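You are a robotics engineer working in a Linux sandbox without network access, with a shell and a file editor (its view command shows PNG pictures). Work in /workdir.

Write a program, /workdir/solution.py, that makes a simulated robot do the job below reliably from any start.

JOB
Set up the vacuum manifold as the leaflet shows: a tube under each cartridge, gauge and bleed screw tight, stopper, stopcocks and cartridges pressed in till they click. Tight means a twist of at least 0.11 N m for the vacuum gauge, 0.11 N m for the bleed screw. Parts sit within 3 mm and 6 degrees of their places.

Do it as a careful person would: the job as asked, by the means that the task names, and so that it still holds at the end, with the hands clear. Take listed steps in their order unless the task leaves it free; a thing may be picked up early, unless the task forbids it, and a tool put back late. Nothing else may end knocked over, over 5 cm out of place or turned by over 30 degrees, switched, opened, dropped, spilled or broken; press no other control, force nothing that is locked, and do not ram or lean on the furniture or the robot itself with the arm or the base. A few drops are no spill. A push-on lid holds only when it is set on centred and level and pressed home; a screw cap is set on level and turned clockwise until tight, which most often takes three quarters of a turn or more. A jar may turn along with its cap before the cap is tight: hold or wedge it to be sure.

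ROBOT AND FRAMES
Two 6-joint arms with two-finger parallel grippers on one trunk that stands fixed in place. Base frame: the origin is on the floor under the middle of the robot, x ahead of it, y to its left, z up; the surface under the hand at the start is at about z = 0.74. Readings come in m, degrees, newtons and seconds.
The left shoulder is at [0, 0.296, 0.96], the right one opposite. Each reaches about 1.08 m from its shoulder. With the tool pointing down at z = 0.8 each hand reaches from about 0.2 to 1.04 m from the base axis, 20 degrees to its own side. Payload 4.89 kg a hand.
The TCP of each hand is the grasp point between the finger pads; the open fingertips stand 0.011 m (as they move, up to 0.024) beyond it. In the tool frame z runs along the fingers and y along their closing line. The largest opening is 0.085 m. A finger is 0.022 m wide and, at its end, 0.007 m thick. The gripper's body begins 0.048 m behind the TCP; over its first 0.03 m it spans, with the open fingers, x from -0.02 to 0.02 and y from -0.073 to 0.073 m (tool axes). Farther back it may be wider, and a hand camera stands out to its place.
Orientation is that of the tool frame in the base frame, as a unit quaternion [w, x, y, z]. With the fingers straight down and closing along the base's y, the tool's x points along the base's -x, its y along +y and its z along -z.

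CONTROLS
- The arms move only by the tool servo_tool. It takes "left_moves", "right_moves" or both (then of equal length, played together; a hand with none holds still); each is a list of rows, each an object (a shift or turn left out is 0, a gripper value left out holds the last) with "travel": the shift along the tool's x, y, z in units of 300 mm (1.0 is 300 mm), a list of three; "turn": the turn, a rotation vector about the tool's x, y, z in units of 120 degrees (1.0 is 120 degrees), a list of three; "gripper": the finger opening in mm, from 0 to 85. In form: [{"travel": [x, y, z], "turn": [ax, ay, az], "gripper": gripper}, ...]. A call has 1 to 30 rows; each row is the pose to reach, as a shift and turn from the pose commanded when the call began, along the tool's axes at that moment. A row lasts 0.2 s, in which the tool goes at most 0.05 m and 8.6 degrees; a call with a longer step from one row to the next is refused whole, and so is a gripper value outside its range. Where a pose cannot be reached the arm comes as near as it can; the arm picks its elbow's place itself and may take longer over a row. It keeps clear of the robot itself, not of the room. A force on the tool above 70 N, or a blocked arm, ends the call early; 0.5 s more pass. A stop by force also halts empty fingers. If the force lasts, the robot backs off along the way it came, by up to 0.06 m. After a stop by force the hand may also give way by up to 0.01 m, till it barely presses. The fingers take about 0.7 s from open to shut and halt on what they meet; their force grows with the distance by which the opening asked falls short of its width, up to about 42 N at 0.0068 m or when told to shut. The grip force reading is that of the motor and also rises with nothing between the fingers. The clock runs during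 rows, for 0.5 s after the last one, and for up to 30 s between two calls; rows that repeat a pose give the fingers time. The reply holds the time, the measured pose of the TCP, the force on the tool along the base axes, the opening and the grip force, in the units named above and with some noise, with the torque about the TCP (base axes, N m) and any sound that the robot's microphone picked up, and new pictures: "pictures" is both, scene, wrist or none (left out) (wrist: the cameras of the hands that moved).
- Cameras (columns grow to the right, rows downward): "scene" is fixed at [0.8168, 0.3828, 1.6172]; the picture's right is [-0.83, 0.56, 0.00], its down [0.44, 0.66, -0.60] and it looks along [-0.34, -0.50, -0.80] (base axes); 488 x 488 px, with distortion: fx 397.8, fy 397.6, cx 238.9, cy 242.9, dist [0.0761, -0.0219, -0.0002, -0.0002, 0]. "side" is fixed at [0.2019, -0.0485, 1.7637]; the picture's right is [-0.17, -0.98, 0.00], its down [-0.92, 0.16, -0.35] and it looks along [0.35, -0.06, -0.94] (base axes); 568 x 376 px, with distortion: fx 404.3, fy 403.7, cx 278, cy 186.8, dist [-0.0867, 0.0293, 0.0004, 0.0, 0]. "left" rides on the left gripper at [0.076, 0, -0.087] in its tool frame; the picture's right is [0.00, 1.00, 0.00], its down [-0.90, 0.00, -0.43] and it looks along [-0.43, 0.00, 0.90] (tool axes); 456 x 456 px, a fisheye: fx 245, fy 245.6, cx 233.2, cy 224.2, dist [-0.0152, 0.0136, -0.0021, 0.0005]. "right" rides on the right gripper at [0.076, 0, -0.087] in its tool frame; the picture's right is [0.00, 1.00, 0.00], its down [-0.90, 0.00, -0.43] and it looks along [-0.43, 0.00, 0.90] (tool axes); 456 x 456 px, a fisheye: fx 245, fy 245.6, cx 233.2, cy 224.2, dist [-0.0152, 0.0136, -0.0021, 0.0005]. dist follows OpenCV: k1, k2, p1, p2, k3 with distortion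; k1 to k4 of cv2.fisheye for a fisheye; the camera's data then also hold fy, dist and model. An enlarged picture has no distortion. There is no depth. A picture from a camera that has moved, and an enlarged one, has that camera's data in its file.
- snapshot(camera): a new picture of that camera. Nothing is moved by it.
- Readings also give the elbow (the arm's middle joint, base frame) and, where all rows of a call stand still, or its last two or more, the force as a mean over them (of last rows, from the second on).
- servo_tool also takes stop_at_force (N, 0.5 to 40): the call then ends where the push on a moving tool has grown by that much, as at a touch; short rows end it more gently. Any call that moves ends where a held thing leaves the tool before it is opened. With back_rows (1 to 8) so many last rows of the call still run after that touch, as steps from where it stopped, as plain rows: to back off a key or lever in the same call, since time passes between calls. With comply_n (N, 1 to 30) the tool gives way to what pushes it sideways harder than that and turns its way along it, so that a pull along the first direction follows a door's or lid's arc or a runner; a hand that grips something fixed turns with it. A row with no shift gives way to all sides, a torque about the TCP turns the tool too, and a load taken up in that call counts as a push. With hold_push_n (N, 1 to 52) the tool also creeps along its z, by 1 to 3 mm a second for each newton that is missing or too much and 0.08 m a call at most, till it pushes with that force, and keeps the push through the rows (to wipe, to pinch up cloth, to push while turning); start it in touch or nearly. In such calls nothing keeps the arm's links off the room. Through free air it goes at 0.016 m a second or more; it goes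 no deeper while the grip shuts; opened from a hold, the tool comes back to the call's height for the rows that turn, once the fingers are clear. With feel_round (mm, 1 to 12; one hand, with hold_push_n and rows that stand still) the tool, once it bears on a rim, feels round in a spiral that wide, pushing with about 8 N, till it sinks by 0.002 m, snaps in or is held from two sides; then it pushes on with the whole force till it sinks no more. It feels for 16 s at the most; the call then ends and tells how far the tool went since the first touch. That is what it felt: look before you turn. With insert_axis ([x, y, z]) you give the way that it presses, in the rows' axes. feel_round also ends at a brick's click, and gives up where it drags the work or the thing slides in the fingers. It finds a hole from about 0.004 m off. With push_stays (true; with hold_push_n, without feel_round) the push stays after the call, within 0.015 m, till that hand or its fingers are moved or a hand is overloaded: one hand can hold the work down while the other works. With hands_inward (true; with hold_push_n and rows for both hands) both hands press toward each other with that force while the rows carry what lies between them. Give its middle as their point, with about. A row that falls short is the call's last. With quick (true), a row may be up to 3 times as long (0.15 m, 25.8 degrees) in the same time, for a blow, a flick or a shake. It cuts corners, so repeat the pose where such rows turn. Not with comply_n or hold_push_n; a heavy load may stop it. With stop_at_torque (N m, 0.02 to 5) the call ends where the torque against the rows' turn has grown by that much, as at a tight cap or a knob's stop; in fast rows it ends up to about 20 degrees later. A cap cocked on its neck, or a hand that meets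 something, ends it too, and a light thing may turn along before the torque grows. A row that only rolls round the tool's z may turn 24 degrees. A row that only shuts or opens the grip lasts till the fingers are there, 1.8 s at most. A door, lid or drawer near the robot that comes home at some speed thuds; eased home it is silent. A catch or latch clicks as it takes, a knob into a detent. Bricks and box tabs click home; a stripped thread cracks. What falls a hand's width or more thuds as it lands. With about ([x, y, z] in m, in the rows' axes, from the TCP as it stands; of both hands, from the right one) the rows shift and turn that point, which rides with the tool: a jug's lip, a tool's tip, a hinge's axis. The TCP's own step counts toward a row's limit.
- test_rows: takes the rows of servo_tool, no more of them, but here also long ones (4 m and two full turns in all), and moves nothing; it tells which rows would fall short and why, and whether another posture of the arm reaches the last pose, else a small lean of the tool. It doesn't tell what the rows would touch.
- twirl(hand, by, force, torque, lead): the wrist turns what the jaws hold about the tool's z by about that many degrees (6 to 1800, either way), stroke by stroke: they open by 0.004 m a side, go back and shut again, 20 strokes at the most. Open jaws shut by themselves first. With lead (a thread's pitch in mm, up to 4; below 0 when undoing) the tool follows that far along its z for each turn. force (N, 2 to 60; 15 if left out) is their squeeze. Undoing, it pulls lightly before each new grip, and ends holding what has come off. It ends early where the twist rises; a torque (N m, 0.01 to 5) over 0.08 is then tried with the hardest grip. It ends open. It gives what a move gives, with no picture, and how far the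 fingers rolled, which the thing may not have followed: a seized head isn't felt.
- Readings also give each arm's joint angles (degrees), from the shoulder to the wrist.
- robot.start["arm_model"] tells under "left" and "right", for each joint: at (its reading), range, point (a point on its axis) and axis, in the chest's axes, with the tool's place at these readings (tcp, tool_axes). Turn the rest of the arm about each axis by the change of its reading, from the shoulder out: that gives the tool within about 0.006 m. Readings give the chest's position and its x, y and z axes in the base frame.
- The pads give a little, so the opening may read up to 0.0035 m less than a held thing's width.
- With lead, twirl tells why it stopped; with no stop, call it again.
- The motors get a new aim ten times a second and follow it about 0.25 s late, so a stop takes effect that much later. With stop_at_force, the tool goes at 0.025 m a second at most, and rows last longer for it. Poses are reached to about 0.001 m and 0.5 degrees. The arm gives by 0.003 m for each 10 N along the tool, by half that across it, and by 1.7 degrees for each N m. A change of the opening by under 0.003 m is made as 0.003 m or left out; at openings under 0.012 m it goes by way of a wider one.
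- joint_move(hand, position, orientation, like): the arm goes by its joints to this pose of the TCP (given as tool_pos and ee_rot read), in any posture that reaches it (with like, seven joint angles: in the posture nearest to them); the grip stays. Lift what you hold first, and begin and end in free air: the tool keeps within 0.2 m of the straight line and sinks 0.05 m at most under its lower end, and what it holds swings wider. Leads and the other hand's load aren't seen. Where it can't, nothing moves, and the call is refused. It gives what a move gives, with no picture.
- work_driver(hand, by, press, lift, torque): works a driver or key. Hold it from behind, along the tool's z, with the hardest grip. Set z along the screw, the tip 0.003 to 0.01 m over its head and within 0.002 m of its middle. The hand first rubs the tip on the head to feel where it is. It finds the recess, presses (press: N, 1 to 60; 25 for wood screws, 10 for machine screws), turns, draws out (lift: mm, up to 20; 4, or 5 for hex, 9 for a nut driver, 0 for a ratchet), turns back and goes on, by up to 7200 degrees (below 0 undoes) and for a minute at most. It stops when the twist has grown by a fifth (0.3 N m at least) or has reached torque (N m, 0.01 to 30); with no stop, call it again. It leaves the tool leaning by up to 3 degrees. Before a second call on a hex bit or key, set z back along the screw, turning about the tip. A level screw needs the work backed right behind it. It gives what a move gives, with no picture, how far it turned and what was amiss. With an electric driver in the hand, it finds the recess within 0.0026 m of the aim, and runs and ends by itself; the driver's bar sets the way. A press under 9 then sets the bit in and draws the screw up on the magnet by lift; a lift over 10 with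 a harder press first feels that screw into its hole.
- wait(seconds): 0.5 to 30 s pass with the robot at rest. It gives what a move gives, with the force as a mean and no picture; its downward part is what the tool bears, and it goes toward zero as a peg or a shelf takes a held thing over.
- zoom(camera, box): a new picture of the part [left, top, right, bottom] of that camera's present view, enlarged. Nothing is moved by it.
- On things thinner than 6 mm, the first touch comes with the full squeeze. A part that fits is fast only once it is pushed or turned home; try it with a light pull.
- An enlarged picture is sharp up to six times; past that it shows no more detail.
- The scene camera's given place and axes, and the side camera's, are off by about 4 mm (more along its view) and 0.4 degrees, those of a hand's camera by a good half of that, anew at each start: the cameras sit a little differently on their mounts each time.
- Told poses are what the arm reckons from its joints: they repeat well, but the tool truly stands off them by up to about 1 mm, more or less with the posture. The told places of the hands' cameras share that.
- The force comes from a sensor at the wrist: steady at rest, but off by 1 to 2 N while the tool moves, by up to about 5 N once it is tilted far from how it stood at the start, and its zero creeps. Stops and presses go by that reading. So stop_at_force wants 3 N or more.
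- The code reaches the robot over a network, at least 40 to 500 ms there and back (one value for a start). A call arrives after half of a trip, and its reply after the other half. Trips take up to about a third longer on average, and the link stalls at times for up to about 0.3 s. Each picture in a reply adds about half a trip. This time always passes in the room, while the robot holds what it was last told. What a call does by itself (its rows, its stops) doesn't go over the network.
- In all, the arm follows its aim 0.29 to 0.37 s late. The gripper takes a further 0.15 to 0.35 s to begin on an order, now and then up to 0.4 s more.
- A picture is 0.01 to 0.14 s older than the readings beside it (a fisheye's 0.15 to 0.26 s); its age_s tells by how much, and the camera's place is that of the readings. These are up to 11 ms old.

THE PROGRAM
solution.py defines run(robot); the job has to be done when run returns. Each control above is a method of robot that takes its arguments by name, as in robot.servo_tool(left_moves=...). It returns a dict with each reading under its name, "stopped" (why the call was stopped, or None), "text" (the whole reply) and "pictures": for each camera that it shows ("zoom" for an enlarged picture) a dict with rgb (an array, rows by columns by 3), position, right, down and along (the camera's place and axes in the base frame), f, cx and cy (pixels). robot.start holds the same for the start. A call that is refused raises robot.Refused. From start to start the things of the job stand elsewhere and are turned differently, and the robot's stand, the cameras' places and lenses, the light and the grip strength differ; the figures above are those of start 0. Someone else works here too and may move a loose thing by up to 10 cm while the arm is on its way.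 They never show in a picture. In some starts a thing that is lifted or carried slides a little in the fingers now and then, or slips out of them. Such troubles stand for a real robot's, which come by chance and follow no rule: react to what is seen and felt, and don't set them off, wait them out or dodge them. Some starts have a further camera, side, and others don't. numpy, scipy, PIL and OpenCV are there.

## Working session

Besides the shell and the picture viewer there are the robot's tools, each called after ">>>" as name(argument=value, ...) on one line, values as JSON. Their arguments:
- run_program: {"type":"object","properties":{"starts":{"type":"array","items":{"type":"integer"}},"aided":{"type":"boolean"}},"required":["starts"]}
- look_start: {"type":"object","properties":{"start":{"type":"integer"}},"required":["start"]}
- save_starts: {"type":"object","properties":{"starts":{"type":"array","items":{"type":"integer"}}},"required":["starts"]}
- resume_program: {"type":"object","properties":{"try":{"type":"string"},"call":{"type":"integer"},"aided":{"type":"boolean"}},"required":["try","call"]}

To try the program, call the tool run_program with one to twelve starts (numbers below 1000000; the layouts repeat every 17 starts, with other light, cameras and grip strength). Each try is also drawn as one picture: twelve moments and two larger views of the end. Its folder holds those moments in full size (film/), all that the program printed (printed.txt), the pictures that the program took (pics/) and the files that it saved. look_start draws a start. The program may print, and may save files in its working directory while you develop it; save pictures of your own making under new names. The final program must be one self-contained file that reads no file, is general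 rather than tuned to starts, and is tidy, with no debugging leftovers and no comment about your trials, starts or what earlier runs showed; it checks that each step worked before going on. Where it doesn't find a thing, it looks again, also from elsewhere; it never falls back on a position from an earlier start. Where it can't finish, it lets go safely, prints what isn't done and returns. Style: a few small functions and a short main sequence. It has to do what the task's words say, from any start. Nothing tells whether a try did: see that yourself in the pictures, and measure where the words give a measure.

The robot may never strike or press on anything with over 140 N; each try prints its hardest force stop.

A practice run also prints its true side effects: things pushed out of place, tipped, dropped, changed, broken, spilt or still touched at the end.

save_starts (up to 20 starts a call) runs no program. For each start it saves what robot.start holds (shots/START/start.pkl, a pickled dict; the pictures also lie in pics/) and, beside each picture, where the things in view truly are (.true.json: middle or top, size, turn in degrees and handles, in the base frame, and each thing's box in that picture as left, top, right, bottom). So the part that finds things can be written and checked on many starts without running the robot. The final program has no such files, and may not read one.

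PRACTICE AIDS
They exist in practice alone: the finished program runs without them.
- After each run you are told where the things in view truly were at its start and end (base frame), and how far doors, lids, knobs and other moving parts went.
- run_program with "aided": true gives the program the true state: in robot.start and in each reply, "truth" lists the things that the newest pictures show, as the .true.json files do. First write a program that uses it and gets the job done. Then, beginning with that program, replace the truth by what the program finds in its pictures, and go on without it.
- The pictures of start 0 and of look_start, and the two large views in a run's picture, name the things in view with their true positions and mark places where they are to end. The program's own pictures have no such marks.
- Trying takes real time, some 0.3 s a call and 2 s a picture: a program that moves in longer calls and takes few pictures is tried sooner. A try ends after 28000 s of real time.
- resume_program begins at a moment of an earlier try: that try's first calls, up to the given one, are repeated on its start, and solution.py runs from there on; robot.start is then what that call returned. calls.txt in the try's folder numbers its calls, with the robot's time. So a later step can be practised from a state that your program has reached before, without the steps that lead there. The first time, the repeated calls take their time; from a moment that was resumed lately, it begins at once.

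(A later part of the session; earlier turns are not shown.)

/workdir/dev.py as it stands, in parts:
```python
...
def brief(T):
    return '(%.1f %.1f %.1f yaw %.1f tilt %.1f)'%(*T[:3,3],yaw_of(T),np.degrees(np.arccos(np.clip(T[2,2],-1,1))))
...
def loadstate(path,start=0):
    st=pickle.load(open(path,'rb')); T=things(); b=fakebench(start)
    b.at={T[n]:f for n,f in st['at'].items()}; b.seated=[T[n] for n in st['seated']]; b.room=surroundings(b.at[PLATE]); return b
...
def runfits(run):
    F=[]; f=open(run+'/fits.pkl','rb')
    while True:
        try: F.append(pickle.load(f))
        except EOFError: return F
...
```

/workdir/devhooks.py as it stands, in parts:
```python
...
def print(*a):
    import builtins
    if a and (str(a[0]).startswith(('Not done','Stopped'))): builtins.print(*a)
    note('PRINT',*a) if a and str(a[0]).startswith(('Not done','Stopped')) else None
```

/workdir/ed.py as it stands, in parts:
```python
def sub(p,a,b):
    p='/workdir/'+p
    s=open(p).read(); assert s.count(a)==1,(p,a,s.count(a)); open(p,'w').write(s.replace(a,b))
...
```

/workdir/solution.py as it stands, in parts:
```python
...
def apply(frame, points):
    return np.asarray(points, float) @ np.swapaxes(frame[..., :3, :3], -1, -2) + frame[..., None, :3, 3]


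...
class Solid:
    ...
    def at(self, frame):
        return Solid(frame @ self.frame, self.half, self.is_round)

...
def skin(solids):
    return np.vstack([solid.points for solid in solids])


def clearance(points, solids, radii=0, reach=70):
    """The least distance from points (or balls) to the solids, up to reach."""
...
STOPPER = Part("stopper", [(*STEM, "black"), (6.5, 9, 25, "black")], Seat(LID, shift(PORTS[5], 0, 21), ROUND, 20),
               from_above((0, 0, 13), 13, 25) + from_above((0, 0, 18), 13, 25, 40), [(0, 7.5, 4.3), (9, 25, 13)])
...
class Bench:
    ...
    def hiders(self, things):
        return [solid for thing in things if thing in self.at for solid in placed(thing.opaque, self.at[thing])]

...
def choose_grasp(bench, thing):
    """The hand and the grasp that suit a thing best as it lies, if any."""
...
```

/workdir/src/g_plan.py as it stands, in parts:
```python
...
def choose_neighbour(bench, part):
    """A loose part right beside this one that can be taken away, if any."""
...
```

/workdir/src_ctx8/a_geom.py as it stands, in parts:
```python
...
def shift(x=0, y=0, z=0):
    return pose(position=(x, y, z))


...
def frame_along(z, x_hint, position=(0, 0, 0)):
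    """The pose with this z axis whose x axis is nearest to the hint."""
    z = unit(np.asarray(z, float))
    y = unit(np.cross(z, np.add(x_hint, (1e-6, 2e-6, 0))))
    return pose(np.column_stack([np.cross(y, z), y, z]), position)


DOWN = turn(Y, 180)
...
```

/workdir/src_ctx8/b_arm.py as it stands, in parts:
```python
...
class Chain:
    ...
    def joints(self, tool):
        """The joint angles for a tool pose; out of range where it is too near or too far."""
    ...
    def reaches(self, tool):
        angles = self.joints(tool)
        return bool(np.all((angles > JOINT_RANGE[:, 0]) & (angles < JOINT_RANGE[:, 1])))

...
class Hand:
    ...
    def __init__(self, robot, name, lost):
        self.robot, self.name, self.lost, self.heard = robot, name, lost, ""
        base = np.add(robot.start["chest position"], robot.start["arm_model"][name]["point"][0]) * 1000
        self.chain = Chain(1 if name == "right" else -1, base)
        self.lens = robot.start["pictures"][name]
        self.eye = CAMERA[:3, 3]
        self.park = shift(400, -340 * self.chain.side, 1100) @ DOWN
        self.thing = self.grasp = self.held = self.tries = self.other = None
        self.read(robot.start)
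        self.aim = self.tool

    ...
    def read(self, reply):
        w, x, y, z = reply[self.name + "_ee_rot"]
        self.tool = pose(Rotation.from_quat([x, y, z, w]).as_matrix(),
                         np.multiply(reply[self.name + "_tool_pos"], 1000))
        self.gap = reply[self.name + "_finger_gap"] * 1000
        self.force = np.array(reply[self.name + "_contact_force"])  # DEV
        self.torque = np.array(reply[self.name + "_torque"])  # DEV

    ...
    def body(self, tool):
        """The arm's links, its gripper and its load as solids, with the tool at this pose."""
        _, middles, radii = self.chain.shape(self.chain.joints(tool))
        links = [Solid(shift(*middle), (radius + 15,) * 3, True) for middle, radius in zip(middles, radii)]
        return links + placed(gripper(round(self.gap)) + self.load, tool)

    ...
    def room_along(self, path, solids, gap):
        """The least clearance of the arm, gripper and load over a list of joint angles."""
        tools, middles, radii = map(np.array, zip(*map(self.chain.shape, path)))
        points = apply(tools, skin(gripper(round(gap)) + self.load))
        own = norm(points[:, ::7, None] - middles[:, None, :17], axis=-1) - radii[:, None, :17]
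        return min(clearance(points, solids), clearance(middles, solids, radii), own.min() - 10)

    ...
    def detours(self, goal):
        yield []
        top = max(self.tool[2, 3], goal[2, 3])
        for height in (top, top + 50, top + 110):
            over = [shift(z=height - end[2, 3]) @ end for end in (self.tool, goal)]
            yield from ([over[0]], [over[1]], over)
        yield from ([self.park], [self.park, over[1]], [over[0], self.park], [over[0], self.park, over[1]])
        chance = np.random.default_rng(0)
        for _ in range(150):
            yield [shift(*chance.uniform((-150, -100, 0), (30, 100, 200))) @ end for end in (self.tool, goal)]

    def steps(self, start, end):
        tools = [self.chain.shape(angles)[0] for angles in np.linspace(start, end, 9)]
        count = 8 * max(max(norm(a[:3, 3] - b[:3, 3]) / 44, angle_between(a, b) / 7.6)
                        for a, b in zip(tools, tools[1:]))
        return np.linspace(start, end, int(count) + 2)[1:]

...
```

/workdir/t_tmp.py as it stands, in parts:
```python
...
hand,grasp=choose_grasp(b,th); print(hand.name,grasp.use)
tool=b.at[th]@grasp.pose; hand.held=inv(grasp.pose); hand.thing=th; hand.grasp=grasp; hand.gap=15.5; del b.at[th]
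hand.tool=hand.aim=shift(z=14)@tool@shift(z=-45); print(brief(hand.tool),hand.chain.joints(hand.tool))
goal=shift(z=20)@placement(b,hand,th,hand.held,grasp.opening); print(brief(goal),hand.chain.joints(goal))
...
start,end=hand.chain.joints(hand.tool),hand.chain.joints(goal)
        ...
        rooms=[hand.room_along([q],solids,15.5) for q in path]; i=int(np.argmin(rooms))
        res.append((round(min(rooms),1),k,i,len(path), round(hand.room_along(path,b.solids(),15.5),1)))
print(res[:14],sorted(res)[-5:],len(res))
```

```bash
cd /workdir; cat > /tmp/e4.py <<'EOF'
from ed import *
sub('src/b_arm.py','''        yield from ([self.park], [self.park, over[1]], [over[0], self.park], [over[0], self.park, over[1]])
''','''        level = [frame_along(-Z, end[:3, 0], end[:3, 3] + 50 * Z) for end in (self.tool, goal)]
        yield from ([level[0]], [level[1]], level)
        yield from ([self.park], [self.park, over[1]], [over[0], self.park], [over[0], self.park, over[1]], [level[0], self.park])
''')
EOF
python3 /tmp/e4.py; sed -i 's/^hand.tool=hand.aim=shift(z=14)@tool@shift(z=-45);/hand.tool=hand.aim=shift(4,-12,0)@shift(*tool[:3,3])@turn(Z,-16)@shift(*-tool[:3,3])@shift(z=14)@tool@shift(z=-45);/; s/round(min(rooms),1)/int(min(rooms))/; s/round(hand.room_along(path,b.solids(),15.5),1)/int(hand.room_along(path,b.solids(),15.5))/; s/res\[:14\]/res[:18]/' t_tmp.py; python3 t_tmp.py
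```

```text
left seat
(453.8 -295.6 808.4 yaw 20.4 tilt 127.7) [  62.57   57.9    79.92  175.47  129.47 -121.4 ]
(627.5 30.5 957.6 yaw -104.9 tilt 135.0) [ 36.55  41.63  65.3   86.63 131.07 119.37]
start 39.56681076911116 end 10.999999999999456
[(-6, 0, 17, 31, -6), (-20, 1, 13, 35, 4), (-6, 2, 17, 32, -6), (-20, 3, 13, 36, 4), (-31, 4, 13, 36, 6), (-3, 5, 15, 33, -3), (-35, 6, 14, 38, 6), (-32, 7, 16, 38, 6), (-19, 8, 12, 34, 0), (-33, 9, 12, 41, 6), (-31, 10, 5, 41, 6), (-6, 11, 18, 42, -6), (-31, 12, 5, 46, 10), (-1, 13, 4, 40, -1), (-1, 14, 4, 43, -1), (-15, 15, 7, 47, 10), (-15, 16, 7, 50, 10), (-31, 17, 5, 45, 10)] [(9, 51, 12, 36, 9), (9, 60, 13, 37, 9), (9, 87, 15, 38, 9), (9, 163, 12, 37, 9), (9, 164, 14, 39, 9)] 166
```

```bash
cd /workdir; cat >> t_tmp.py <<'EOF'
o=hand.other
for p in ((400,-340,1100),(400,-340,1200),(350,-380,1200),(300,-400,1200),(400,-400,1250),(320,-400,1150)):
    P=shift(*p)@DOWN; o.tool=P
    solids=b.solids()+o.body(P); ok=[]
    for k,stops in enumerate(hand.detours(goal)):
        if k<18 and all(map(hand.chain.reaches, stops)):
            corners = [start, *map(hand.chain.joints, stops), end]
            path = np.vstack([hand.steps(a, b) for a, b in zip(corners, corners[1:])])
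            ok.append(int(hand.room_along(path,solids,15.5)))
    print(p,o.chain.reaches(P),o.chain.joints(P).round(),int(o.room_along([o.chain.joints(P)],b.solids(),85)),ok)
EOF
python3 t_tmp.py | tail -6
```

```text
(400, -340, 1100) True [ -9. -23. 115.  91.  90.  -9.] 70 [-6, -20, -6, -20, -31, -3, -35, -32, -19, -33, -31, -6, -31, -1, -1, -15, -15, -31]
(400, -340, 1200) True [ -9. -22.  99.  77.  90.  -9.] 70 [-6, 4, -6, 4, 6, -3, -5, -13, 0, -27, 6, -6, 10, -1, -1, 3, 3, 10]
(350, -380, 1200) True [-19. -30. 103.  73.  90. -19.] 54 [-6, 4, -6, 4, 6, -3, 6, 6, 0, 2, 6, -6, 10, -1, -1, 10, 10, 10]
(300, -400, 1200) True [-29. -38. 106.  68.  90. -29.] 60 [-6, 4, -6, 4, 6, -3, 6, 6, 0, 6, 6, -6, 10, -1, -1, 10, 10, 10]
(400, -400, 1250) True [-20. -21.  91.  70.  90. -20.] 35 [-6, 4, -6, 4, 6, -3, 6, 6, 0, 6, 6, -6, 10, -1, -1, 10, 10, 10]
(320, -400, 1150) True [-27. -37. 113.  76.  90. -27.] 53 [-6, 4, -6, 4, 6, -3, 6, 6, 0, 6, 6, -6, 10, -1, -1, 10, 10, 10]
```

```bash
cd /workdir; python3 - <<'EOF'
from ed import *
sub('src/b_arm.py','shift(400, -340 * self.chain.side, 1100)','shift(400, -340 * self.chain.side, 1200)')
EOF
cat > t_tmp.py <<'EOF'
from dev import *
path='runs/030_start36'; b=loadstate(path+'/state_stopper.pkl',36); F=[r for r in runfits(path) if r['thing']=='stopper']
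b.at[STOPPER]=F[4]['frame']; print(brief(b.at[STOPPER]))
t=time.time(); print(choose_grasp(b,STOPPER)[0],time.time()-t)
n=choose_neighbour(b,STOPPER); print(n and n.name,time.time()-t)
pts=apply(b.at[STOPPER],skin(STOPPER.solids))
print({o.name:round(clearance(pts,b.hiders([o]))) for o in b.at if o is not STOPPER})
EOF
python3 t_tmp.py; python3 build.py; python3 -c "import ast;ast.parse(open('solution.py').read())"; wc solution.py; cp -r src src_ctx9
```

```text
(779.8 -443.2 746.3 yaw -13.2 tilt 90.0)
None 2.0907092094421387
purple stopcock 3.112940549850464
{'parts plate': 2, 'tank': 70, 'tube stand': 70, 'red cartridge': 43, 'purple stopcock': 8, 'blue stopcock': 70, 'green stopcock': 70, 'yellow cartridge': 70, 'green cartridge': 70, 'red stopcock': 70, 'yellow stopcock': 70, 'blue cartridge': 70, 'purple cartridge': 70, 'rack': 70, 'tube 1': 70, 'tube 2': 70, 'tube 3': 70, 'tube 4': 70, 'tube 5': 70, 'lid': 70, 'gauge': 70, 'bleed screw': 70}
1913 lines
 1913 12422 97924 solution.py
```

>>> run_program(starts=[53,42,50,51,54,38,27,29,30,43,45,49])

```text
start 53: the program crashed; ended at 53 s after 26 calls; force stops 0; side effects: none; picture: runs/031_start53/film.png
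truly, at the start (base frame, m): manifold tank middle [0.665, -0.1, 0.788], turned -90.0 degrees; collection rack middle [0.769, -0.056, 0.778], turned -93.0 degrees; manifold lid middle [0.463, 0.052, 0.755], turned -73.0 degrees; collection tube middle [0.6, 0.178, 0.781], turned -90.0 degrees; collection tube middle [0.638, 0.178, 0.781], turned -90.0 degrees; collection tube middle [0.676, 0.178, 0.781], turned -90.0 degrees; collection tube middle [0.714, 0.178, 0.781], turned -90.0 degrees; collection tube middle [0.752, 0.178, 0.781], turned -90.0 degrees; red stopcock middle [0.888, -0.168, 0.745], turned -30.0 degrees; red cartridge middle [0.709, -0.483, 0.749], turned -9.0 degrees; yellow stopcock middle [0.388, -0.192, 0.745], turned -58.0 degrees; yellow cartridge middle [0.487, -0.225, 0.749], turned -57.0 degrees; green stopcock middle [0.781, -0.479, 0.745], turned -21.0 degrees; green cartridge middle [0.919, -0.077, 0.749], turned 22.0 degrees; blue stopcock middle [0.628, -0.544, 0.745], turned 152.0 degrees; blue cartridge middle [0.521, -0.36, 0.749], turned -161.0 degrees
truly, at the end (base frame, m): manifold tank middle [0.665, -0.1, 0.788], turned -90.0 degrees; collection rack middle [0.769, -0.056, 0.778], turned -93.0 degrees; manifold lid middle [0.463, 0.052, 0.755], turned -73.0 degrees; collection tube middle [0.6, 0.178, 0.781], turned -90.0 degrees; collection tube middle [0.638, 0.178, 0.781], turned -90.0 degrees; collection tube middle [0.676, 0.178, 0.781], turned -90.0 degrees; collection tube middle [0.714, 0.178, 0.781], turned -90.0 degrees; collection tube middle [0.752, 0.178, 0.781], turned -90.0 degrees; red stopcock middle [0.888, -0.168, 0.745], turned -30.0 degrees; red cartridge middle [0.709, -0.483, 0.749], turned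 -9.0 degrees; yellow stopcock middle [0.388, -0.192, 0.745], turned -58.0 degrees; yellow cartridge middle [0.487, -0.225, 0.749], turned -57.0 degrees; green stopcock middle [0.781, -0.479, 0.745], turned -21.0 degrees; green cartridge middle [0.919, -0.077, 0.749], turned 22.0 degrees; blue stopcock middle [0.628, -0.544, 0.745], turned 152.0 degrees; blue cartridge middle [0.521, -0.36, 0.749], turned -161.0 degrees
Traceback (most recent call last):
  File "solution.py", line 1856, in run
    find_everything(bench)
    ~~~~~~~~~~~~~~~^^^^^^^
  File "solution.py", line 1909, in find_everything
    if not STATE: _find_everything(bench)
                  ~~~~~~~~~~~~~~~~^^^^^^^
  File "solution.py", line 1166, in find_everything
    find_parts(bench, FITTINGS, plate[:3, 3])
    ~~~~~~~~~~^^^^^^^^^^^^^^^^^^^^^^^^^^^^^^^
  File "solution.py", line 1135, in find_parts
    for score, part, frame in list(sightings(bench, view, sought)):
                              ~~~~^^^^^^^^^^^^^^^^^^^^^^^^^^^^^^^^
  File "solution.py", line 1116, in sightings
    score, frame = sight_part(picture, part, point)
                   ~~~~~~~~~~^^^^^^^^^^^^^^^^^^^^^^
  File "solution.py", line 960, in sight_part
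    return (sight_by_edges if part is STOPPER else sight_by_paint)(view, part, point)
           ~~~~~~~~~~~~~~~~~~~~~~~~~~~~~~~~~~~~~~~~~~~~~~~~~~~~~~~^^^^^^^^^^^^^^^^^^^
  File "solution.py", line 954, in sight_by_edges
    match, middle = cutout.match(maps, template, corner, middle[2])
                    ~~~~~~~~~~~~^^^^^^^^^^^^^^^^^^^^^^^^^^^^^^^^^^^
  File "solution.py", line 914, in match
    _, score, _, place = cv2.minMaxLoc(cv2.matchTemplate(maps, template, cv2.TM_CCORR))
                                       ~~~~~~~~~~~~~~~~~^^^^^^^^^^^^^^^^^^^^^^^^^^^^^^
cv2.error: OpenCV(4.12.0) /io/opencv/modules/imgproc/src/templmatch.cpp:1179: error: (-215:Assertion failed) _img.size().height <= _templ.size().height && _img.size().width <= _templ.size().width in function 'matchTemplate'

start 42: the program ran to its end; ended at 2256 s after 854 calls; force stops 0; side effects: none; picture: runs/031_start42/film.png
truly, at the start (base frame, m): manifold tank middle [0.715, -0.05, 0.788], turned -90.0 degrees; collection rack middle [0.822, -0.013, 0.778], turned -90.0 degrees; manifold lid middle [0.49, 0.026, 0.755], turned -16.0 degrees; collection tube middle [0.659, 0.182, 0.781], turned -85.0 degrees; collection tube middle [0.697, 0.185, 0.781], turned -85.0 degrees; collection tube middle [0.734, 0.188, 0.781], turned -85.0 degrees; collection tube middle [0.772, 0.191, 0.781], turned -85.0 degrees; collection tube middle [0.81, 0.195, 0.781], turned -85.0 degrees; red stopcock middle [0.924, 0.008, 0.745], turned 176.0 degrees; red cartridge middle [0.697, -0.457, 0.749], turned 129.0 degrees; yellow stopcock middle [0.438, -0.313, 0.745], turned 146.0 degrees; yellow cartridge middle [0.846, -0.346, 0.749], turned -89.0 degrees; green stopcock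 middle [0.609, -0.431, 0.745], turned 34.0 degrees; green cartridge middle [0.942, -0.103, 0.749], turned -20.0 degrees; blue stopcock middle [0.613, -0.297, 0.745], turned -124.0 degrees; blue cartridge middle [0.552, -0.305, 0.749], turned -59.0 degrees
truly, at the end (base frame, m): manifold tank middle [0.715, -0.05, 0.788], turned -90.0 degrees; collection rack middle [0.716, -0.041, 0.787], turned 89.0 degrees; manifold lid middle [0.716, -0.04, 0.846], turned -90.0 degrees; collection tube middle [0.717, 0.029, 0.791], turned 29.0 degrees; collection tube middle [0.717, 0.001, 0.791], turned -90.0 degrees; collection tube middle [0.716, -0.027, 0.791], turned -62.0 degrees; collection tube middle [0.716, -0.055, 0.791], turned -61.0 degrees; collection tube middle [0.715, -0.083, 0.791], turned -91.0 degrees; red stopcock middle [0.713, 0.03, 0.87], turned -89.0 degrees; red cartridge middle [0.716, 0.03, 0.915], turned -117.0 degrees; yellow stopcock middle [0.712, 0.002, 0.87], turned -90.0 degrees; yellow cartridge middle [0.716, 0.002, 0.915], turned -95.0 degrees; green stopcock middle [0.712, -0.026, 0.87], turned -89.0 degrees; green cartridge middle [0.716, -0.026, 0.915], turned 91.0 degrees; blue stopcock middle [0.712, -0.054, 0.87], turned -91.0 degrees; blue cartridge middle [0.716, -0.054, 0.915], turned -104.0 degrees
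Not done: nothing

start 50: the program crashed; ended at 69 s after 26 calls; force stops 0; side effects: none; picture: runs/031_start50/film.png
truly, at the start (base frame, m): manifold tank middle [0.615, -0.05, 0.788], turned -90.0 degrees; collection rack middle [0.726, -0.018, 0.778], turned -87.0 degrees; manifold lid middle [0.411, -0.061, 0.755], turned 74.0 degrees; collection tube middle [0.589, 0.2, 0.781], turned -100.0 degrees; collection tube middle [0.626, 0.193, 0.781], turned -100.0 degrees; collection tube middle [0.664, 0.187, 0.781], turned -100.0 degrees; collection tube middle [0.701, 0.181, 0.781], turned -100.0 degrees; collection tube middle [0.739, 0.174, 0.781], turned -100.0 degrees; red stopcock middle [0.743, -0.201, 0.745], turned 163.0 degrees; red cartridge middle [0.609, -0.444, 0.749], turned 53.0 degrees; yellow stopcock middle [0.695, -0.196, 0.745], turned -149.0 degrees; yellow cartridge middle [0.446, -0.421, 0.749], turned -98.0 degrees; green stopcock middle [0.712, -0.257, 0.762], turned -90.0 degrees; green cartridge middle [0.462, -0.319, 0.749], turned -153.0 degrees; blue stopcock middle [0.523, -0.146, 0.745], turned 93.0 degrees; blue cartridge middle [0.755, -0.248, 0.749], turned 80.0 degrees
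truly, at the end (base frame, m): manifold tank middle [0.615, -0.05, 0.788], turned -90.0 degrees; collection rack middle [0.726, -0.018, 0.778], turned -87.0 degrees; manifold lid middle [0.411, -0.061, 0.755], turned 74.0 degrees; collection tube middle [0.589, 0.2, 0.781], turned -100.0 degrees; collection tube middle [0.626, 0.193, 0.781], turned -100.0 degrees; collection tube middle [0.664, 0.187, 0.781], turned -100.0 degrees; collection tube middle [0.701, 0.181, 0.781], turned -100.0 degrees; collection tube middle [0.739, 0.174, 0.781], turned -100.0 degrees; red stopcock middle [0.743, -0.201, 0.745], turned 163.0 degrees; red cartridge middle [0.609, -0.444, 0.749], turned 53.0 degrees; yellow stopcock middle [0.695, -0.196, 0.745], turned -149.0 degrees; yellow cartridge middle [0.446, -0.421, 0.749], turned -98.0 degrees; green stopcock middle [0.712, -0.257, 0.762], turned -90.0 degrees; green cartridge middle [0.462, -0.319, 0.749], turned -153.0 degrees; blue stopcock middle [0.523, -0.146, 0.745], turned 93.0 degrees; blue cartridge middle [0.755, -0.248, 0.749], turned 80.0 degrees
Traceback (most recent call last):
  File "solution.py", line 1856, in run
    find_everything(bench)
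    ~~~~~~~~~~~~~~~^^^^^^^
  File "solution.py", line 1909, in find_everything
    if not STATE: _find_everything(bench)
                  ~~~~~~~~~~~~~~~~^^^^^^^
  File "solution.py", line 1166, in find_everything
    find_parts(bench, FITTINGS, plate[:3, 3])
    ~~~~~~~~~~^^^^^^^^^^^^^^^^^^^^^^^^^^^^^^^
  File "solution.py", line 1135, in find_parts
    for score, part, frame in list(sightings(bench, view, sought)):
                              ~~~~^^^^^^^^^^^^^^^^^^^^^^^^^^^^^^^^
  File "solution.py", line 1116, in sightings
    score, frame = sight_part(picture, part, point)
                   ~~~~~~~~~~^^^^^^^^^^^^^^^^^^^^^^
  File "solution.py", line 960, in sight_part
    return (sight_by_edges if part is STOPPER else sight_by_paint)(view, part, point)
           ~~~~~~~~~~~~~~~~~~~~~~~~~~~~~~~~~~~~~~~~~~~~~~~~~~~~~~~^^^^^^^^^^^^^^^^^^^
  File "solution.py", line 954, in sight_by_edges
    match, middle = cutout.match(maps, template, corner, middle[2])
                    ~~~~~~~~~~~~^^^^^^^^^^^^^^^^^^^^^^^^^^^^^^^^^^^
  File "solution.py", line 914, in match
    _, score, _, place = cv2.minMaxLoc(cv2.matchTemplate(maps, template, cv2.TM_CCORR))
                                       ~~~~~~~~~~~~~~~~~^^^^^^^^^^^^^^^^^^^^^^^^^^^^^^
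cv2.error: OpenCV(4.12.0) /io/opencv/modules/imgproc/src/templmatch.cpp:1179: error: (-215:Assertion failed) _img.size().height <= _templ.size().height && _img.size().width <= _templ.size().width in function 'matchTemplate'

start 51: the program crashed; ended at 59 s after 23 calls; force stops 0; side effects: none; picture: runs/031_start51/film.png
truly, at the start (base frame, m): manifold tank middle [0.616, -0.025, 0.788], turned -92.0 degrees; collection rack middle [0.723, -0.024, 0.778], turned -91.0 degrees; manifold lid middle [0.498, -0.024, 0.755], turned -87.0 degrees; collection tube middle [0.484, 0.203, 0.781], turned -93.0 degrees; collection tube middle [0.522, 0.201, 0.781], turned -93.0 degrees; collection tube middle [0.56, 0.198, 0.781], turned -93.0 degrees; collection tube middle [0.598, 0.196, 0.781], turned -93.0 degrees; collection tube middle [0.636, 0.194, 0.781], turned -93.0 degrees; red stopcock middle [0.752, -0.328, 0.745], turned -109.0 degrees; red cartridge middle [0.448, -0.382, 0.749], turned -104.0 degrees; yellow stopcock middle [0.408, -0.158, 0.745], turned 19.0 degrees; yellow cartridge middle [0.814, -0.105, 0.749], turned -107.0 degrees; green stopcock middle [0.742, -0.437, 0.745], turned 43.0 degrees; green cartridge middle [0.532, -0.228, 0.749], turned -171.0 degrees; blue stopcock middle [0.576, -0.449, 0.745], turned 83.0 degrees; blue cartridge middle [0.727, -0.219, 0.749], turned 52.0 degrees
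truly, at the end (base frame, m): manifold tank middle [0.616, -0.025, 0.788], turned -92.0 degrees; collection rack middle [0.723, -0.024, 0.778], turned -91.0 degrees; manifold lid middle [0.498, -0.024, 0.755], turned -87.0 degrees; collection tube middle [0.484, 0.203, 0.781], turned -93.0 degrees; collection tube middle [0.522, 0.201, 0.781], turned -93.0 degrees; collection tube middle [0.56, 0.198, 0.781], turned -93.0 degrees; collection tube middle [0.598, 0.196, 0.781], turned -93.0 degrees; collection tube middle [0.636, 0.194, 0.781], turned -93.0 degrees; red stopcock middle [0.752, -0.328, 0.745], turned -109.0 degrees; red cartridge middle [0.448, -0.382, 0.749], turned -104.0 degrees; yellow stopcock middle [0.408, -0.158, 0.745], turned 19.0 degrees; yellow cartridge middle [0.814, -0.105, 0.749], turned -107.0 degrees; green stopcock middle [0.742, -0.437, 0.745], turned 43.0 degrees; green cartridge middle [0.532, -0.228, 0.749], turned -171.0 degrees; blue stopcock middle [0.576, -0.449, 0.745], turned 83.0 degrees; blue cartridge middle [0.727, -0.219, 0.749], turned 52.0 degrees
Traceback (most recent call last):
  File "solution.py", line 1856, in run
    find_everything(bench)
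    ~~~~~~~~~~~~~~~^^^^^^^
  File "solution.py", line 1909, in find_everything
    if not STATE: _find_everything(bench)
                  ~~~~~~~~~~~~~~~~^^^^^^^
  File "solution.py", line 1166, in find_everything
    find_parts(bench, FITTINGS, plate[:3, 3])
    ~~~~~~~~~~^^^^^^^^^^^^^^^^^^^^^^^^^^^^^^^
  File "solution.py", line 1135, in find_parts
    for score, part, frame in list(sightings(bench, view, sought)):
                              ~~~~^^^^^^^^^^^^^^^^^^^^^^^^^^^^^^^^
  File "solution.py", line 1116, in sightings
    score, frame = sight_part(picture, part, point)
                   ~~~~~~~~~~^^^^^^^^^^^^^^^^^^^^^^
  File "solution.py", line 960, in sight_part
    return (sight_by_edges if part is STOPPER else sight_by_paint)(view, part, point)
           ~~~~~~~~~~~~~~~~~~~~~~~~~~~~~~~~~~~~~~~~~~~~~~~~~~~~~~~^^^^^^^^^^^^^^^^^^^
  File "solution.py", line 954, in sight_by_edges
    match, middle = cutout.match(maps, template, corner, middle[2])
                    ~~~~~~~~~~~~^^^^^^^^^^^^^^^^^^^^^^^^^^^^^^^^^^^
  File "solution.py", line 914, in match
    _, score, _, place = cv2.minMaxLoc(cv2.matchTemplate(maps, template, cv2.TM_CCORR))
                                       ~~~~~~~~~~~~~~~~~^^^^^^^^^^^^^^^^^^^^^^^^^^^^^^
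cv2.error: OpenCV(4.12.0) /io/opencv/modules/imgproc/src/templmatch.cpp:1179: error: (-215:Assertion failed) _img.size().height <= _templ.size().height && _img.size().width <= _templ.size().width in function 'matchTemplate'

start 54: the program ran to its end; ended at 1522 s after 660 calls; force stops 0; side effects: none; picture: runs/031_start54/film.png
truly, at the start (base frame, m): manifold tank middle [0.709, -0.042, 0.788], turned -88.0 degrees; collection rack middle [0.816, -0.02, 0.778], turned -88.0 degrees; manifold lid middle [0.593, -0.04, 0.755], turned -90.0 degrees; collection tube middle [0.655, 0.208, 0.781], turned -98.0 degrees; collection tube middle [0.692, 0.203, 0.781], turned -98.0 degrees; collection tube middle [0.73, 0.197, 0.781], turned -98.0 degrees; collection tube middle [0.768, 0.192, 0.781], turned -98.0 degrees; collection tube middle [0.805, 0.186, 0.781], turned -98.0 degrees; red stopcock middle [0.889, -0.085, 0.745], turned -26.0 degrees; red cartridge middle [0.564, -0.268, 0.749], turned -111.0 degrees; yellow stopcock middle [0.789, -0.418, 0.745], turned -42.0 degrees; yellow cartridge middle [0.81, -0.208, 0.749], turned 148.0 degrees; green stopcock middle [0.468, -0.253, 0.745], turned 108.0 degrees; green cartridge middle [0.858, -0.349, 0.749], turned 21.0 degrees; blue stopcock middle [0.856, -0.283, 0.745], turned -29.0 degrees; blue cartridge middle [0.517, -0.059, 0.749], turned -131.0 degrees
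truly, at the end (base frame, m): manifold tank middle [0.709, -0.043, 0.788], turned -88.0 degrees; collection rack middle [0.709, -0.033, 0.787], turned -89.0 degrees; manifold lid middle [0.709, -0.033, 0.846], turned -88.0 degrees; collection tube middle [0.707, 0.036, 0.791], turned -16.0 degrees; collection tube middle [0.708, 0.009, 0.791], turned -118.0 degrees; collection tube middle [0.709, -0.019, 0.791], turned -118.0 degrees; collection tube middle [0.71, -0.047, 0.791], turned -117.0 degrees; collection tube middle [0.71, -0.076, 0.791], turned -104.0 degrees; red stopcock middle [0.703, 0.037, 0.87], turned -87.0 degrees; red cartridge middle [0.707, 0.037, 0.915], turned -103.0 degrees; yellow stopcock middle [0.704, 0.009, 0.87], turned -89.0 degrees; yellow cartridge middle [0.708, 0.009, 0.915], turned -29.0 degrees; green stopcock middle [0.705, -0.019, 0.87], turned -88.0 degrees; green cartridge middle [0.708, -0.019, 0.915], turned -159.0 degrees; blue stopcock middle [0.706, -0.047, 0.87], turned -88.0 degrees; blue cartridge middle [0.709, -0.047, 0.915], turned -102.0 degrees
Not done: nothing

start 38: the program ran to its end; ended at 1936 s after 725 calls; force stops 0; side effects: none; picture: runs/031_start38/film.png
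truly, at the start (base frame, m): manifold tank middle [0.594, -0.021, 0.788], turned -93.0 degrees; collection rack middle [0.735, 0.04, 0.778], turned -86.0 degrees; manifold lid middle [0.472, -0.021, 0.755], turned -89.0 degrees; collection tube middle [0.48, 0.25, 0.781], turned -114.0 degrees; collection tube middle [0.515, 0.235, 0.781], turned -114.0 degrees; collection tube middle [0.55, 0.219, 0.781], turned -114.0 degrees; collection tube middle [0.584, 0.203, 0.781], turned -114.0 degrees; collection tube middle [0.619, 0.188, 0.781], turned -114.0 degrees; red stopcock middle [0.666, -0.434, 0.745], turned -40.0 degrees; red cartridge middle [0.415, -0.422, 0.749], turned 107.0 degrees; yellow stopcock middle [0.375, -0.161, 0.745], turned 170.0 degrees; yellow cartridge middle [0.689, -0.201, 0.749], turned 130.0 degrees; green stopcock middle [0.718, -0.141, 0.745], turned -49.0 degrees; green cartridge middle [0.482, -0.251, 0.749], turned 86.0 degrees; blue stopcock middle [0.5, -0.315, 0.745], turned 95.0 degrees; blue cartridge middle [0.633, -0.229, 0.749], turned -176.0 degrees
truly, at the end (base frame, m): manifold tank middle [0.594, -0.021, 0.788], turned -93.0 degrees; collection rack middle [0.595, -0.012, 0.787], turned -93.0 degrees; manifold lid middle [0.595, -0.011, 0.846], turned -93.0 degrees; collection tube middle [0.592, -0.054, 0.791], turned -109.0 degrees; collection tube middle [0.594, -0.027, 0.791], turned -122.0 degrees; collection tube middle [0.596, 0.002, 0.791], turned -122.0 degrees; collection tube middle [0.597, 0.03, 0.791], turned -123.0 degrees; collection tube middle [0.599, 0.058, 0.791], turned -31.0 degrees; red stopcock middle [0.595, 0.059, 0.87], turned -93.0 degrees; red cartridge middle [0.598, 0.059,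 0.915], turned 177.0 degrees; yellow stopcock middle [0.594, 0.031, 0.87], turned -91.0 degrees; yellow cartridge middle [0.597, 0.031, 0.915], turned -107.0 degrees; green stopcock middle [0.592, 0.003, 0.87], turned -93.0 degrees; green cartridge middle [0.596, 0.003, 0.915], turned 160.0 degrees; blue stopcock middle [0.591, -0.025, 0.87], turned -93.0 degrees; blue cartridge middle [0.594, -0.025, 0.915], turned -104.0 degrees
Not done: nothing

start 27: the program ran to its end; ended at 1569 s after 601 calls; force stops 0; side effects: none; picture: runs/031_start27/film.png
truly, at the start (base frame, m): manifold tank middle [0.715, -0.05, 0.788], turned -90.0 degrees; collection rack middle [0.83, -0.03, 0.778], turned -90.0 degrees; manifold lid middle [0.486, -0.12, 0.755], turned 3.0 degrees; collection tube middle [0.537, 0.165, 0.781], turned -89.0 degrees; collection tube middle [0.575, 0.166, 0.781], turned -89.0 degrees; collection tube middle [0.613, 0.166, 0.781], turned -89.0 degrees; collection tube middle [0.651, 0.167, 0.781], turned -89.0 degrees; collection tube middle [0.689, 0.167, 0.781], turned -89.0 degrees; red stopcock middle [0.826, -0.201, 0.745], turned 65.0 degrees; red cartridge middle [0.733, -0.403, 0.749], turned 2.0 degrees; yellow stopcock middle [0.507, -0.232, 0.745], turned 44.0 degrees; yellow cartridge middle [0.549, -0.29, 0.749], turned -12.0 degrees; green stopcock middle [0.857, -0.337, 0.745], turned 101.0 degrees; green cartridge middle [0.501, -0.364, 0.749], turned 109.0 degrees; blue stopcock middle [0.889, -0.095, 0.745], turned 92.0 degrees; blue cartridge middle [0.826, -0.416, 0.749], turned 177.0 degrees
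truly, at the end (base frame, m): manifold tank middle [0.715, -0.05, 0.788], turned -90.0 degrees; collection rack middle [0.715, -0.041, 0.787], turned 90.0 degrees; manifold lid middle [0.715, -0.04, 0.846], turned -90.0 degrees; collection tube middle [0.716, 0.029, 0.791], turned -1.0 degrees; collection tube middle [0.716, 0.001, 0.791], turned -62.0 degrees; collection tube middle [0.716, -0.027, 0.791], turned -61.0 degrees; collection tube middle [0.716, -0.054, 0.791], turned -63.0 degrees; collection tube middle [0.715, -0.083, 0.791], turned -91.0 degrees; red stopcock middle [0.712, 0.03, 0.87], turned -90.0 degrees; red cartridge middle [0.715, 0.03, 0.915], turned -33.0 degrees; yellow stopcock middle [0.712, 0.002, 0.87], turned -89.0 degrees; yellow cartridge middle [0.715, 0.002, 0.915], turned -103.0 degrees; green stopcock middle [0.712, -0.026, 0.87], turned -89.0 degrees; green cartridge middle [0.715, -0.026, 0.915], turned 166.0 degrees; blue stopcock middle [0.711, -0.054, 0.87], turned -90.0 degrees; blue cartridge middle [0.715, -0.054, 0.915], turned 164.0 degrees
Not done: nothing

start 29: the program ran to its end; ended at 1662 s after 645 calls; force stops 0; side effects: none; picture: runs/031_start29/film.png
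truly, at the start (base frame, m): manifold tank middle [0.705, -0.054, 0.788], turned -88.0 degrees; collection rack middle [0.83, -0.03, 0.778], turned -90.0 degrees; manifold lid middle [0.595, -0.025, 0.755], turned -89.0 degrees; collection tube middle [0.693, 0.231, 0.781], turned -91.0 degrees; collection tube middle [0.731, 0.231, 0.781], turned -91.0 degrees; collection tube middle [0.769, 0.23, 0.781], turned -91.0 degrees; collection tube middle [0.807, 0.229, 0.781], turned -91.0 degrees; collection tube middle [0.845, 0.228, 0.781], turned -91.0 degrees; red stopcock middle [0.802, -0.473, 0.745], turned 104.0 degrees; red cartridge middle [0.776, -0.41, 0.749], turned -146.0 degrees; yellow stopcock middle [0.572, -0.287, 0.745], turned 7.0 degrees; yellow cartridge middle [0.52, -0.243, 0.749], turned -97.0 degrees; green stopcock middle [0.498, -0.362, 0.745], turned 58.0 degrees; green cartridge middle [0.957, -0.06, 0.749], turned -171.0 degrees; blue stopcock middle [0.499, 0.008, 0.745], turned 48.0 degrees; blue cartridge middle [0.814, -0.19, 0.749], turned 103.0 degrees
truly, at the end (base frame, m): manifold tank middle [0.706, -0.055, 0.788], turned -88.0 degrees; collection rack middle [0.705, -0.045, 0.787], turned 91.0 degrees; manifold lid middle [0.705, -0.045, 0.846], turned -88.0 degrees; collection tube middle [0.703, 0.024, 0.791], turned 2.0 degrees; collection tube middle [0.704, -0.004, 0.791], turned -89.0 degrees; collection tube middle [0.705, -0.032, 0.791], turned -89.0 degrees; collection tube middle [0.705, -0.06, 0.791], turned -89.0 degrees; collection tube middle [0.706, -0.088, 0.791], turned -89.0 degrees; red stopcock middle [0.7, 0.025, 0.87], turned -88.0 degrees; red cartridge middle [0.703, 0.025, 0.915], turned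 131.0 degrees; yellow stopcock middle [0.7, -0.003, 0.87], turned -89.0 degrees; yellow cartridge middle [0.704, -0.003, 0.915], turned -88.0 degrees; green stopcock middle [0.701, -0.031, 0.87], turned -88.0 degrees; green cartridge middle [0.705, -0.031, 0.915], turned 167.0 degrees; blue stopcock middle [0.702, -0.059, 0.87], turned -87.0 degrees; blue cartridge middle [0.706, -0.059, 0.915], turned 101.0 degrees
Not done: nothing

start 30: the program ran to its end; ended at 1519 s after 603 calls; force stops 0; side effects: none; picture: runs/031_start30/film.png
truly, at the start (base frame, m): manifold tank middle [0.715, -0.05, 0.788], turned -90.0 degrees; collection rack middle [0.852, 0.006, 0.778], turned -92.0 degrees; manifold lid middle [0.486, 0.098, 0.755], turned 69.0 degrees; collection tube middle [0.692, 0.194, 0.781], turned -87.0 degrees; collection tube middle [0.73, 0.196, 0.781], turned -87.0 degrees; collection tube middle [0.768, 0.198, 0.781], turned -87.0 degrees; collection tube middle [0.806, 0.2, 0.781], turned -87.0 degrees; collection tube middle [0.844, 0.202, 0.781], turned -87.0 degrees; red stopcock middle [0.521, -0.227, 0.745], turned 148.0 degrees; red cartridge middle [0.831, -0.438, 0.749], turned 101.0 degrees; yellow stopcock middle [0.614, -0.101, 0.745], turned 52.0 degrees; yellow cartridge middle [0.818, -0.18, 0.749], turned 123.0 degrees; green stopcock middle [0.733, -0.427, 0.745], turned 157.0 degrees; green cartridge middle [0.611, -0.195, 0.749], turned 0.0 degrees; blue stopcock middle [0.577, -0.312, 0.745], turned -3.0 degrees; blue cartridge middle [0.509, -0.134, 0.749], turned -121.0 degrees
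truly, at the end (base frame, m): manifold tank middle [0.715, -0.05, 0.788], turned -90.0 degrees; collection rack middle [0.714, -0.041, 0.787], turned 90.0 degrees; manifold lid middle [0.716, -0.041, 0.846], turned -90.0 degrees; collection tube middle [0.714, 0.029, 0.791], turned 0.0 degrees; collection tube middle [0.714, 0.001, 0.791], turned -90.0 degrees; collection tube middle [0.714, -0.027, 0.791], turned -62.0 degrees; collection tube middle [0.714, -0.055, 0.791], turned -62.0 degrees; collection tube middle [0.714, -0.083, 0.791], turned -90.0 degrees; red stopcock middle [0.712, 0.029, 0.87], turned -89.0 degrees; red cartridge middle [0.716, 0.029, 0.915], turned 165.0 degrees; yellow stopcock middle [0.712, 0.001, 0.87], turned -91.0 degrees; yellow cartridge middle [0.716, 0.001, 0.915], turned -31.0 degrees; green stopcock middle [0.712, -0.027, 0.87], turned -90.0 degrees; green cartridge middle [0.716, -0.027, 0.915], turned -103.0 degrees; blue stopcock middle [0.712, -0.055, 0.87], turned -89.0 degrees; blue cartridge middle [0.716, -0.055, 0.915], turned -104.0 degrees
Not done: nothing

start 43: the program ran to its end; ended at 1670 s after 685 calls; force stops 0; side effects: none; picture: runs/031_start43/film.png
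truly, at the start (base frame, m): manifold tank middle [0.609, -0.047, 0.788], turned -91.0 degrees; collection rack middle [0.721, 0.026, 0.778], turned -88.0 degrees; manifold lid middle [0.406, -0.026, 0.755], turned -61.0 degrees; collection tube middle [0.478, 0.252, 0.781], turned -110.0 degrees; collection tube middle [0.514, 0.24, 0.781], turned -110.0 degrees; collection tube middle [0.55, 0.227, 0.781], turned -110.0 degrees; collection tube middle [0.585, 0.214, 0.781], turned -110.0 degrees; collection tube middle [0.621, 0.201, 0.781], turned -110.0 degrees; red stopcock middle [0.678, -0.489, 0.745], turned 115.0 degrees; red cartridge middle [0.674, -0.405, 0.754], turned -73.0 degrees; yellow stopcock middle [0.463, -0.27, 0.745], turned 137.0 degrees; yellow cartridge middle [0.394, -0.301, 0.749], turned -59.0 degrees; green stopcock middle [0.818, 0.045, 0.745], turned -159.0 degrees; green cartridge middle [0.496, -0.339, 0.749], turned -107.0 degrees; blue stopcock middle [0.586, -0.443, 0.745], turned 169.0 degrees; blue cartridge middle [0.751, -0.352, 0.749], turned -98.0 degrees
truly, at the end (base frame, m): manifold tank middle [0.608, -0.047, 0.788], turned -92.0 degrees; collection rack middle [0.609, -0.036, 0.787], turned -92.0 degrees; manifold lid middle [0.609, -0.037, 0.846], turned -92.0 degrees; collection tube middle [0.609, -0.078, 0.791], turned -109.0 degrees; collection tube middle [0.609, -0.051, 0.791], turned -119.0 degrees; collection tube middle [0.61, -0.023, 0.791], turned -119.0 degrees; collection tube middle [0.611, 0.005, 0.791], turned -120.0 degrees; collection tube middle [0.611, 0.033, 0.791], turned -17.0 degrees; red stopcock middle [0.607, 0.033, 0.87], turned -91.0 degrees; red cartridge middle [0.611, 0.033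, 0.915], turned 172.0 degrees; yellow stopcock middle [0.607, 0.005, 0.87], turned -91.0 degrees; yellow cartridge middle [0.61, 0.005, 0.915], turned -107.0 degrees; green stopcock middle [0.606, -0.023, 0.87], turned -91.0 degrees; green cartridge middle [0.609, -0.023, 0.915], turned 106.0 degrees; blue stopcock middle [0.605, -0.051, 0.87], turned -90.0 degrees; blue cartridge middle [0.609, -0.051, 0.915], turned 159.0 degrees
Not done: nothing

start 45: the program crashed; ended at 62 s after 23 calls; force stops 0; side effects: none; picture: runs/031_start45/film.png
truly, at the start (base frame, m): manifold tank middle [0.671, -0.093, 0.788], turned -91.0 degrees; collection rack middle [0.813, -0.053, 0.778], turned -89.0 degrees; manifold lid middle [0.544, -0.07, 0.755], turned -90.0 degrees; collection tube middle [0.607, 0.16, 0.781], turned -72.0 degrees; collection tube middle [0.643, 0.171, 0.781], turned -72.0 degrees; collection tube middle [0.679, 0.183, 0.781], turned -72.0 degrees; collection tube middle [0.715, 0.195, 0.781], turned -72.0 degrees; collection tube middle [0.751, 0.206, 0.781], turned -72.0 degrees; red stopcock middle [0.79, -0.49, 0.745], turned -13.0 degrees; red cartridge middle [0.589, -0.497, 0.749], turned 137.0 degrees; yellow stopcock middle [0.754, -0.448, 0.745], turned -42.0 degrees; yellow cartridge middle [0.503, -0.273, 0.749], turned 79.0 degrees; green stopcock middle [0.547, -0.357, 0.745], turned 28.0 degrees; green cartridge middle [0.725, -0.506, 0.749], turned 133.0 degrees; blue stopcock middle [0.797, -0.418, 0.745], turned -165.0 degrees; blue cartridge middle [0.398, -0.295, 0.749], turned -57.0 degrees
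truly, at the end (base frame, m): manifold tank middle [0.671, -0.093, 0.788], turned -91.0 degrees; collection rack middle [0.813, -0.053, 0.778], turned -89.0 degrees; manifold lid middle [0.544, -0.07, 0.755], turned -90.0 degrees; collection tube middle [0.607, 0.16, 0.781], turned -72.0 degrees; collection tube middle [0.643, 0.171, 0.781], turned -72.0 degrees; collection tube middle [0.679, 0.183, 0.781], turned -72.0 degrees; collection tube middle [0.715, 0.195, 0.781], turned -72.0 degrees; collection tube middle [0.751, 0.206, 0.781], turned -72.0 degrees; red stopcock middle [0.79, -0.49, 0.745], turned -13.0 degrees; red cartridge middle [0.589, -0.497, 0.749], turned 137.0 degrees; yellow stopcock middle [0.754, -0.448, 0.745], turned -42.0 degrees; yellow cartridge middle [0.503, -0.273, 0.749], turned 79.0 degrees; green stopcock middle [0.547, -0.357, 0.745], turned 28.0 degrees; green cartridge middle [0.725, -0.506, 0.749], turned 133.0 degrees; blue stopcock middle [0.797, -0.418, 0.745], turned -165.0 degrees; blue cartridge middle [0.398, -0.295, 0.749], turned -57.0 degrees
Traceback (most recent call last):
  File "solution.py", line 1856, in run
    find_everything(bench)
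    ~~~~~~~~~~~~~~~^^^^^^^
  File "solution.py", line 1909, in find_everything
    if not STATE: _find_everything(bench)
                  ~~~~~~~~~~~~~~~~^^^^^^^
  File "solution.py", line 1166, in find_everything
    find_parts(bench, FITTINGS, plate[:3, 3])
    ~~~~~~~~~~^^^^^^^^^^^^^^^^^^^^^^^^^^^^^^^
  File "solution.py", line 1135, in find_parts
    for score, part, frame in list(sightings(bench, view, sought)):
                              ~~~~^^^^^^^^^^^^^^^^^^^^^^^^^^^^^^^^
  File "solution.py", line 1116, in sightings
    score, frame = sight_part(picture, part, point)
                   ~~~~~~~~~~^^^^^^^^^^^^^^^^^^^^^^
  File "solution.py", line 960, in sight_part
    return (sight_by_edges if part is STOPPER else sight_by_paint)(view, part, point)
           ~~~~~~~~~~~~~~~~~~~~~~~~~~~~~~~~~~~~~~~~~~~~~~~~~~~~~~~^^^^^^^^^^^^^^^^^^^
  File "solution.py", line 954, in sight_by_edges
    match, middle = cutout.match(maps, template, corner, middle[2])
                    ~~~~~~~~~~~~^^^^^^^^^^^^^^^^^^^^^^^^^^^^^^^^^^^
  File "solution.py", line 914, in match
    _, score, _, place = cv2.minMaxLoc(cv2.matchTemplate(maps, template, cv2.TM_CCORR))
                                       ~~~~~~~~~~~~~~~~~^^^^^^^^^^^^^^^^^^^^^^^^^^^^^^
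cv2.error: OpenCV(4.12.0) /io/opencv/modules/imgproc/src/templmatch.cpp:1179: error: (-215:Assertion failed) _img.size().height <= _templ.size().height && _img.size().width <= _templ.size().width in function 'matchTemplate'

start 49: the program ran to its end; ended at 1914 s after 673 calls; force stops 0; side effects: none; picture: runs/031_start49/film.png
truly, at the start (base frame, m): manifold tank middle [0.818, -0.023, 0.788], turned -88.0 degrees; collection rack middle [0.926, -0.037, 0.778], turned -89.0 degrees; manifold lid middle [0.647, 0.144, 0.755], turned 104.0 degrees; collection tube middle [0.796, 0.221, 0.781], turned -97.0 degrees; collection tube middle [0.834, 0.217, 0.781], turned -97.0 degrees; collection tube middle [0.871, 0.212, 0.781], turned -97.0 degrees; collection tube middle [0.909, 0.208, 0.781], turned -97.0 degrees; collection tube middle [0.947, 0.203, 0.781], turned -97.0 degrees; red stopcock middle [0.704, -0.245, 0.745], turned 99.0 degrees; red cartridge middle [0.595, -0.255, 0.749], turned -158.0 degrees; yellow stopcock middle [0.665, -0.099, 0.745], turned 177.0 degrees; yellow cartridge middle [0.946, -0.295, 0.749], turned -94.0 degrees; green stopcock middle [0.996, 0.064, 0.745], turned 124.0 degrees; green cartridge middle [0.892, -0.394, 0.749], turned 177.0 degrees; blue stopcock middle [0.723, -0.15, 0.745], turned -72.0 degrees; blue cartridge middle [0.6, -0.105, 0.749], turned -26.0 degrees
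truly, at the end (base frame, m): manifold tank middle [0.818, -0.023, 0.788], turned -88.0 degrees; collection rack middle [0.817, -0.014, 0.787], turned -88.0 degrees; manifold lid middle [0.819, -0.012, 0.846], turned -88.0 degrees; collection tube middle [0.818, -0.056, 0.791], turned 1.0 degrees; collection tube middle [0.818, -0.028, 0.791], turned -88.0 degrees; collection tube middle [0.817, 0.0, 0.791], turned -88.0 degrees; collection tube middle [0.816, 0.028, 0.791], turned -88.0 degrees; collection tube middle [0.815, 0.056, 0.791], turned 18.0 degrees; red stopcock middle [0.813, 0.057, 0.87], turned -87.0 degrees; red cartridge middle [0.816, 0.058, 0.915], turned -104.0 degrees; yellow stopcock middle [0.814, 0.029, 0.87], turned -87.0 degrees; yellow cartridge middle [0.817, 0.03, 0.915], turned -164.0 degrees; green stopcock middle [0.815, 0.001, 0.87], turned -87.0 degrees; green cartridge middle [0.818, 0.002, 0.915], turned -156.0 degrees; blue stopcock middle [0.816, -0.027, 0.87], turned -87.0 degrees; blue cartridge middle [0.819, -0.026, 0.915], turned -103.0 degrees
Not done: nothing
```

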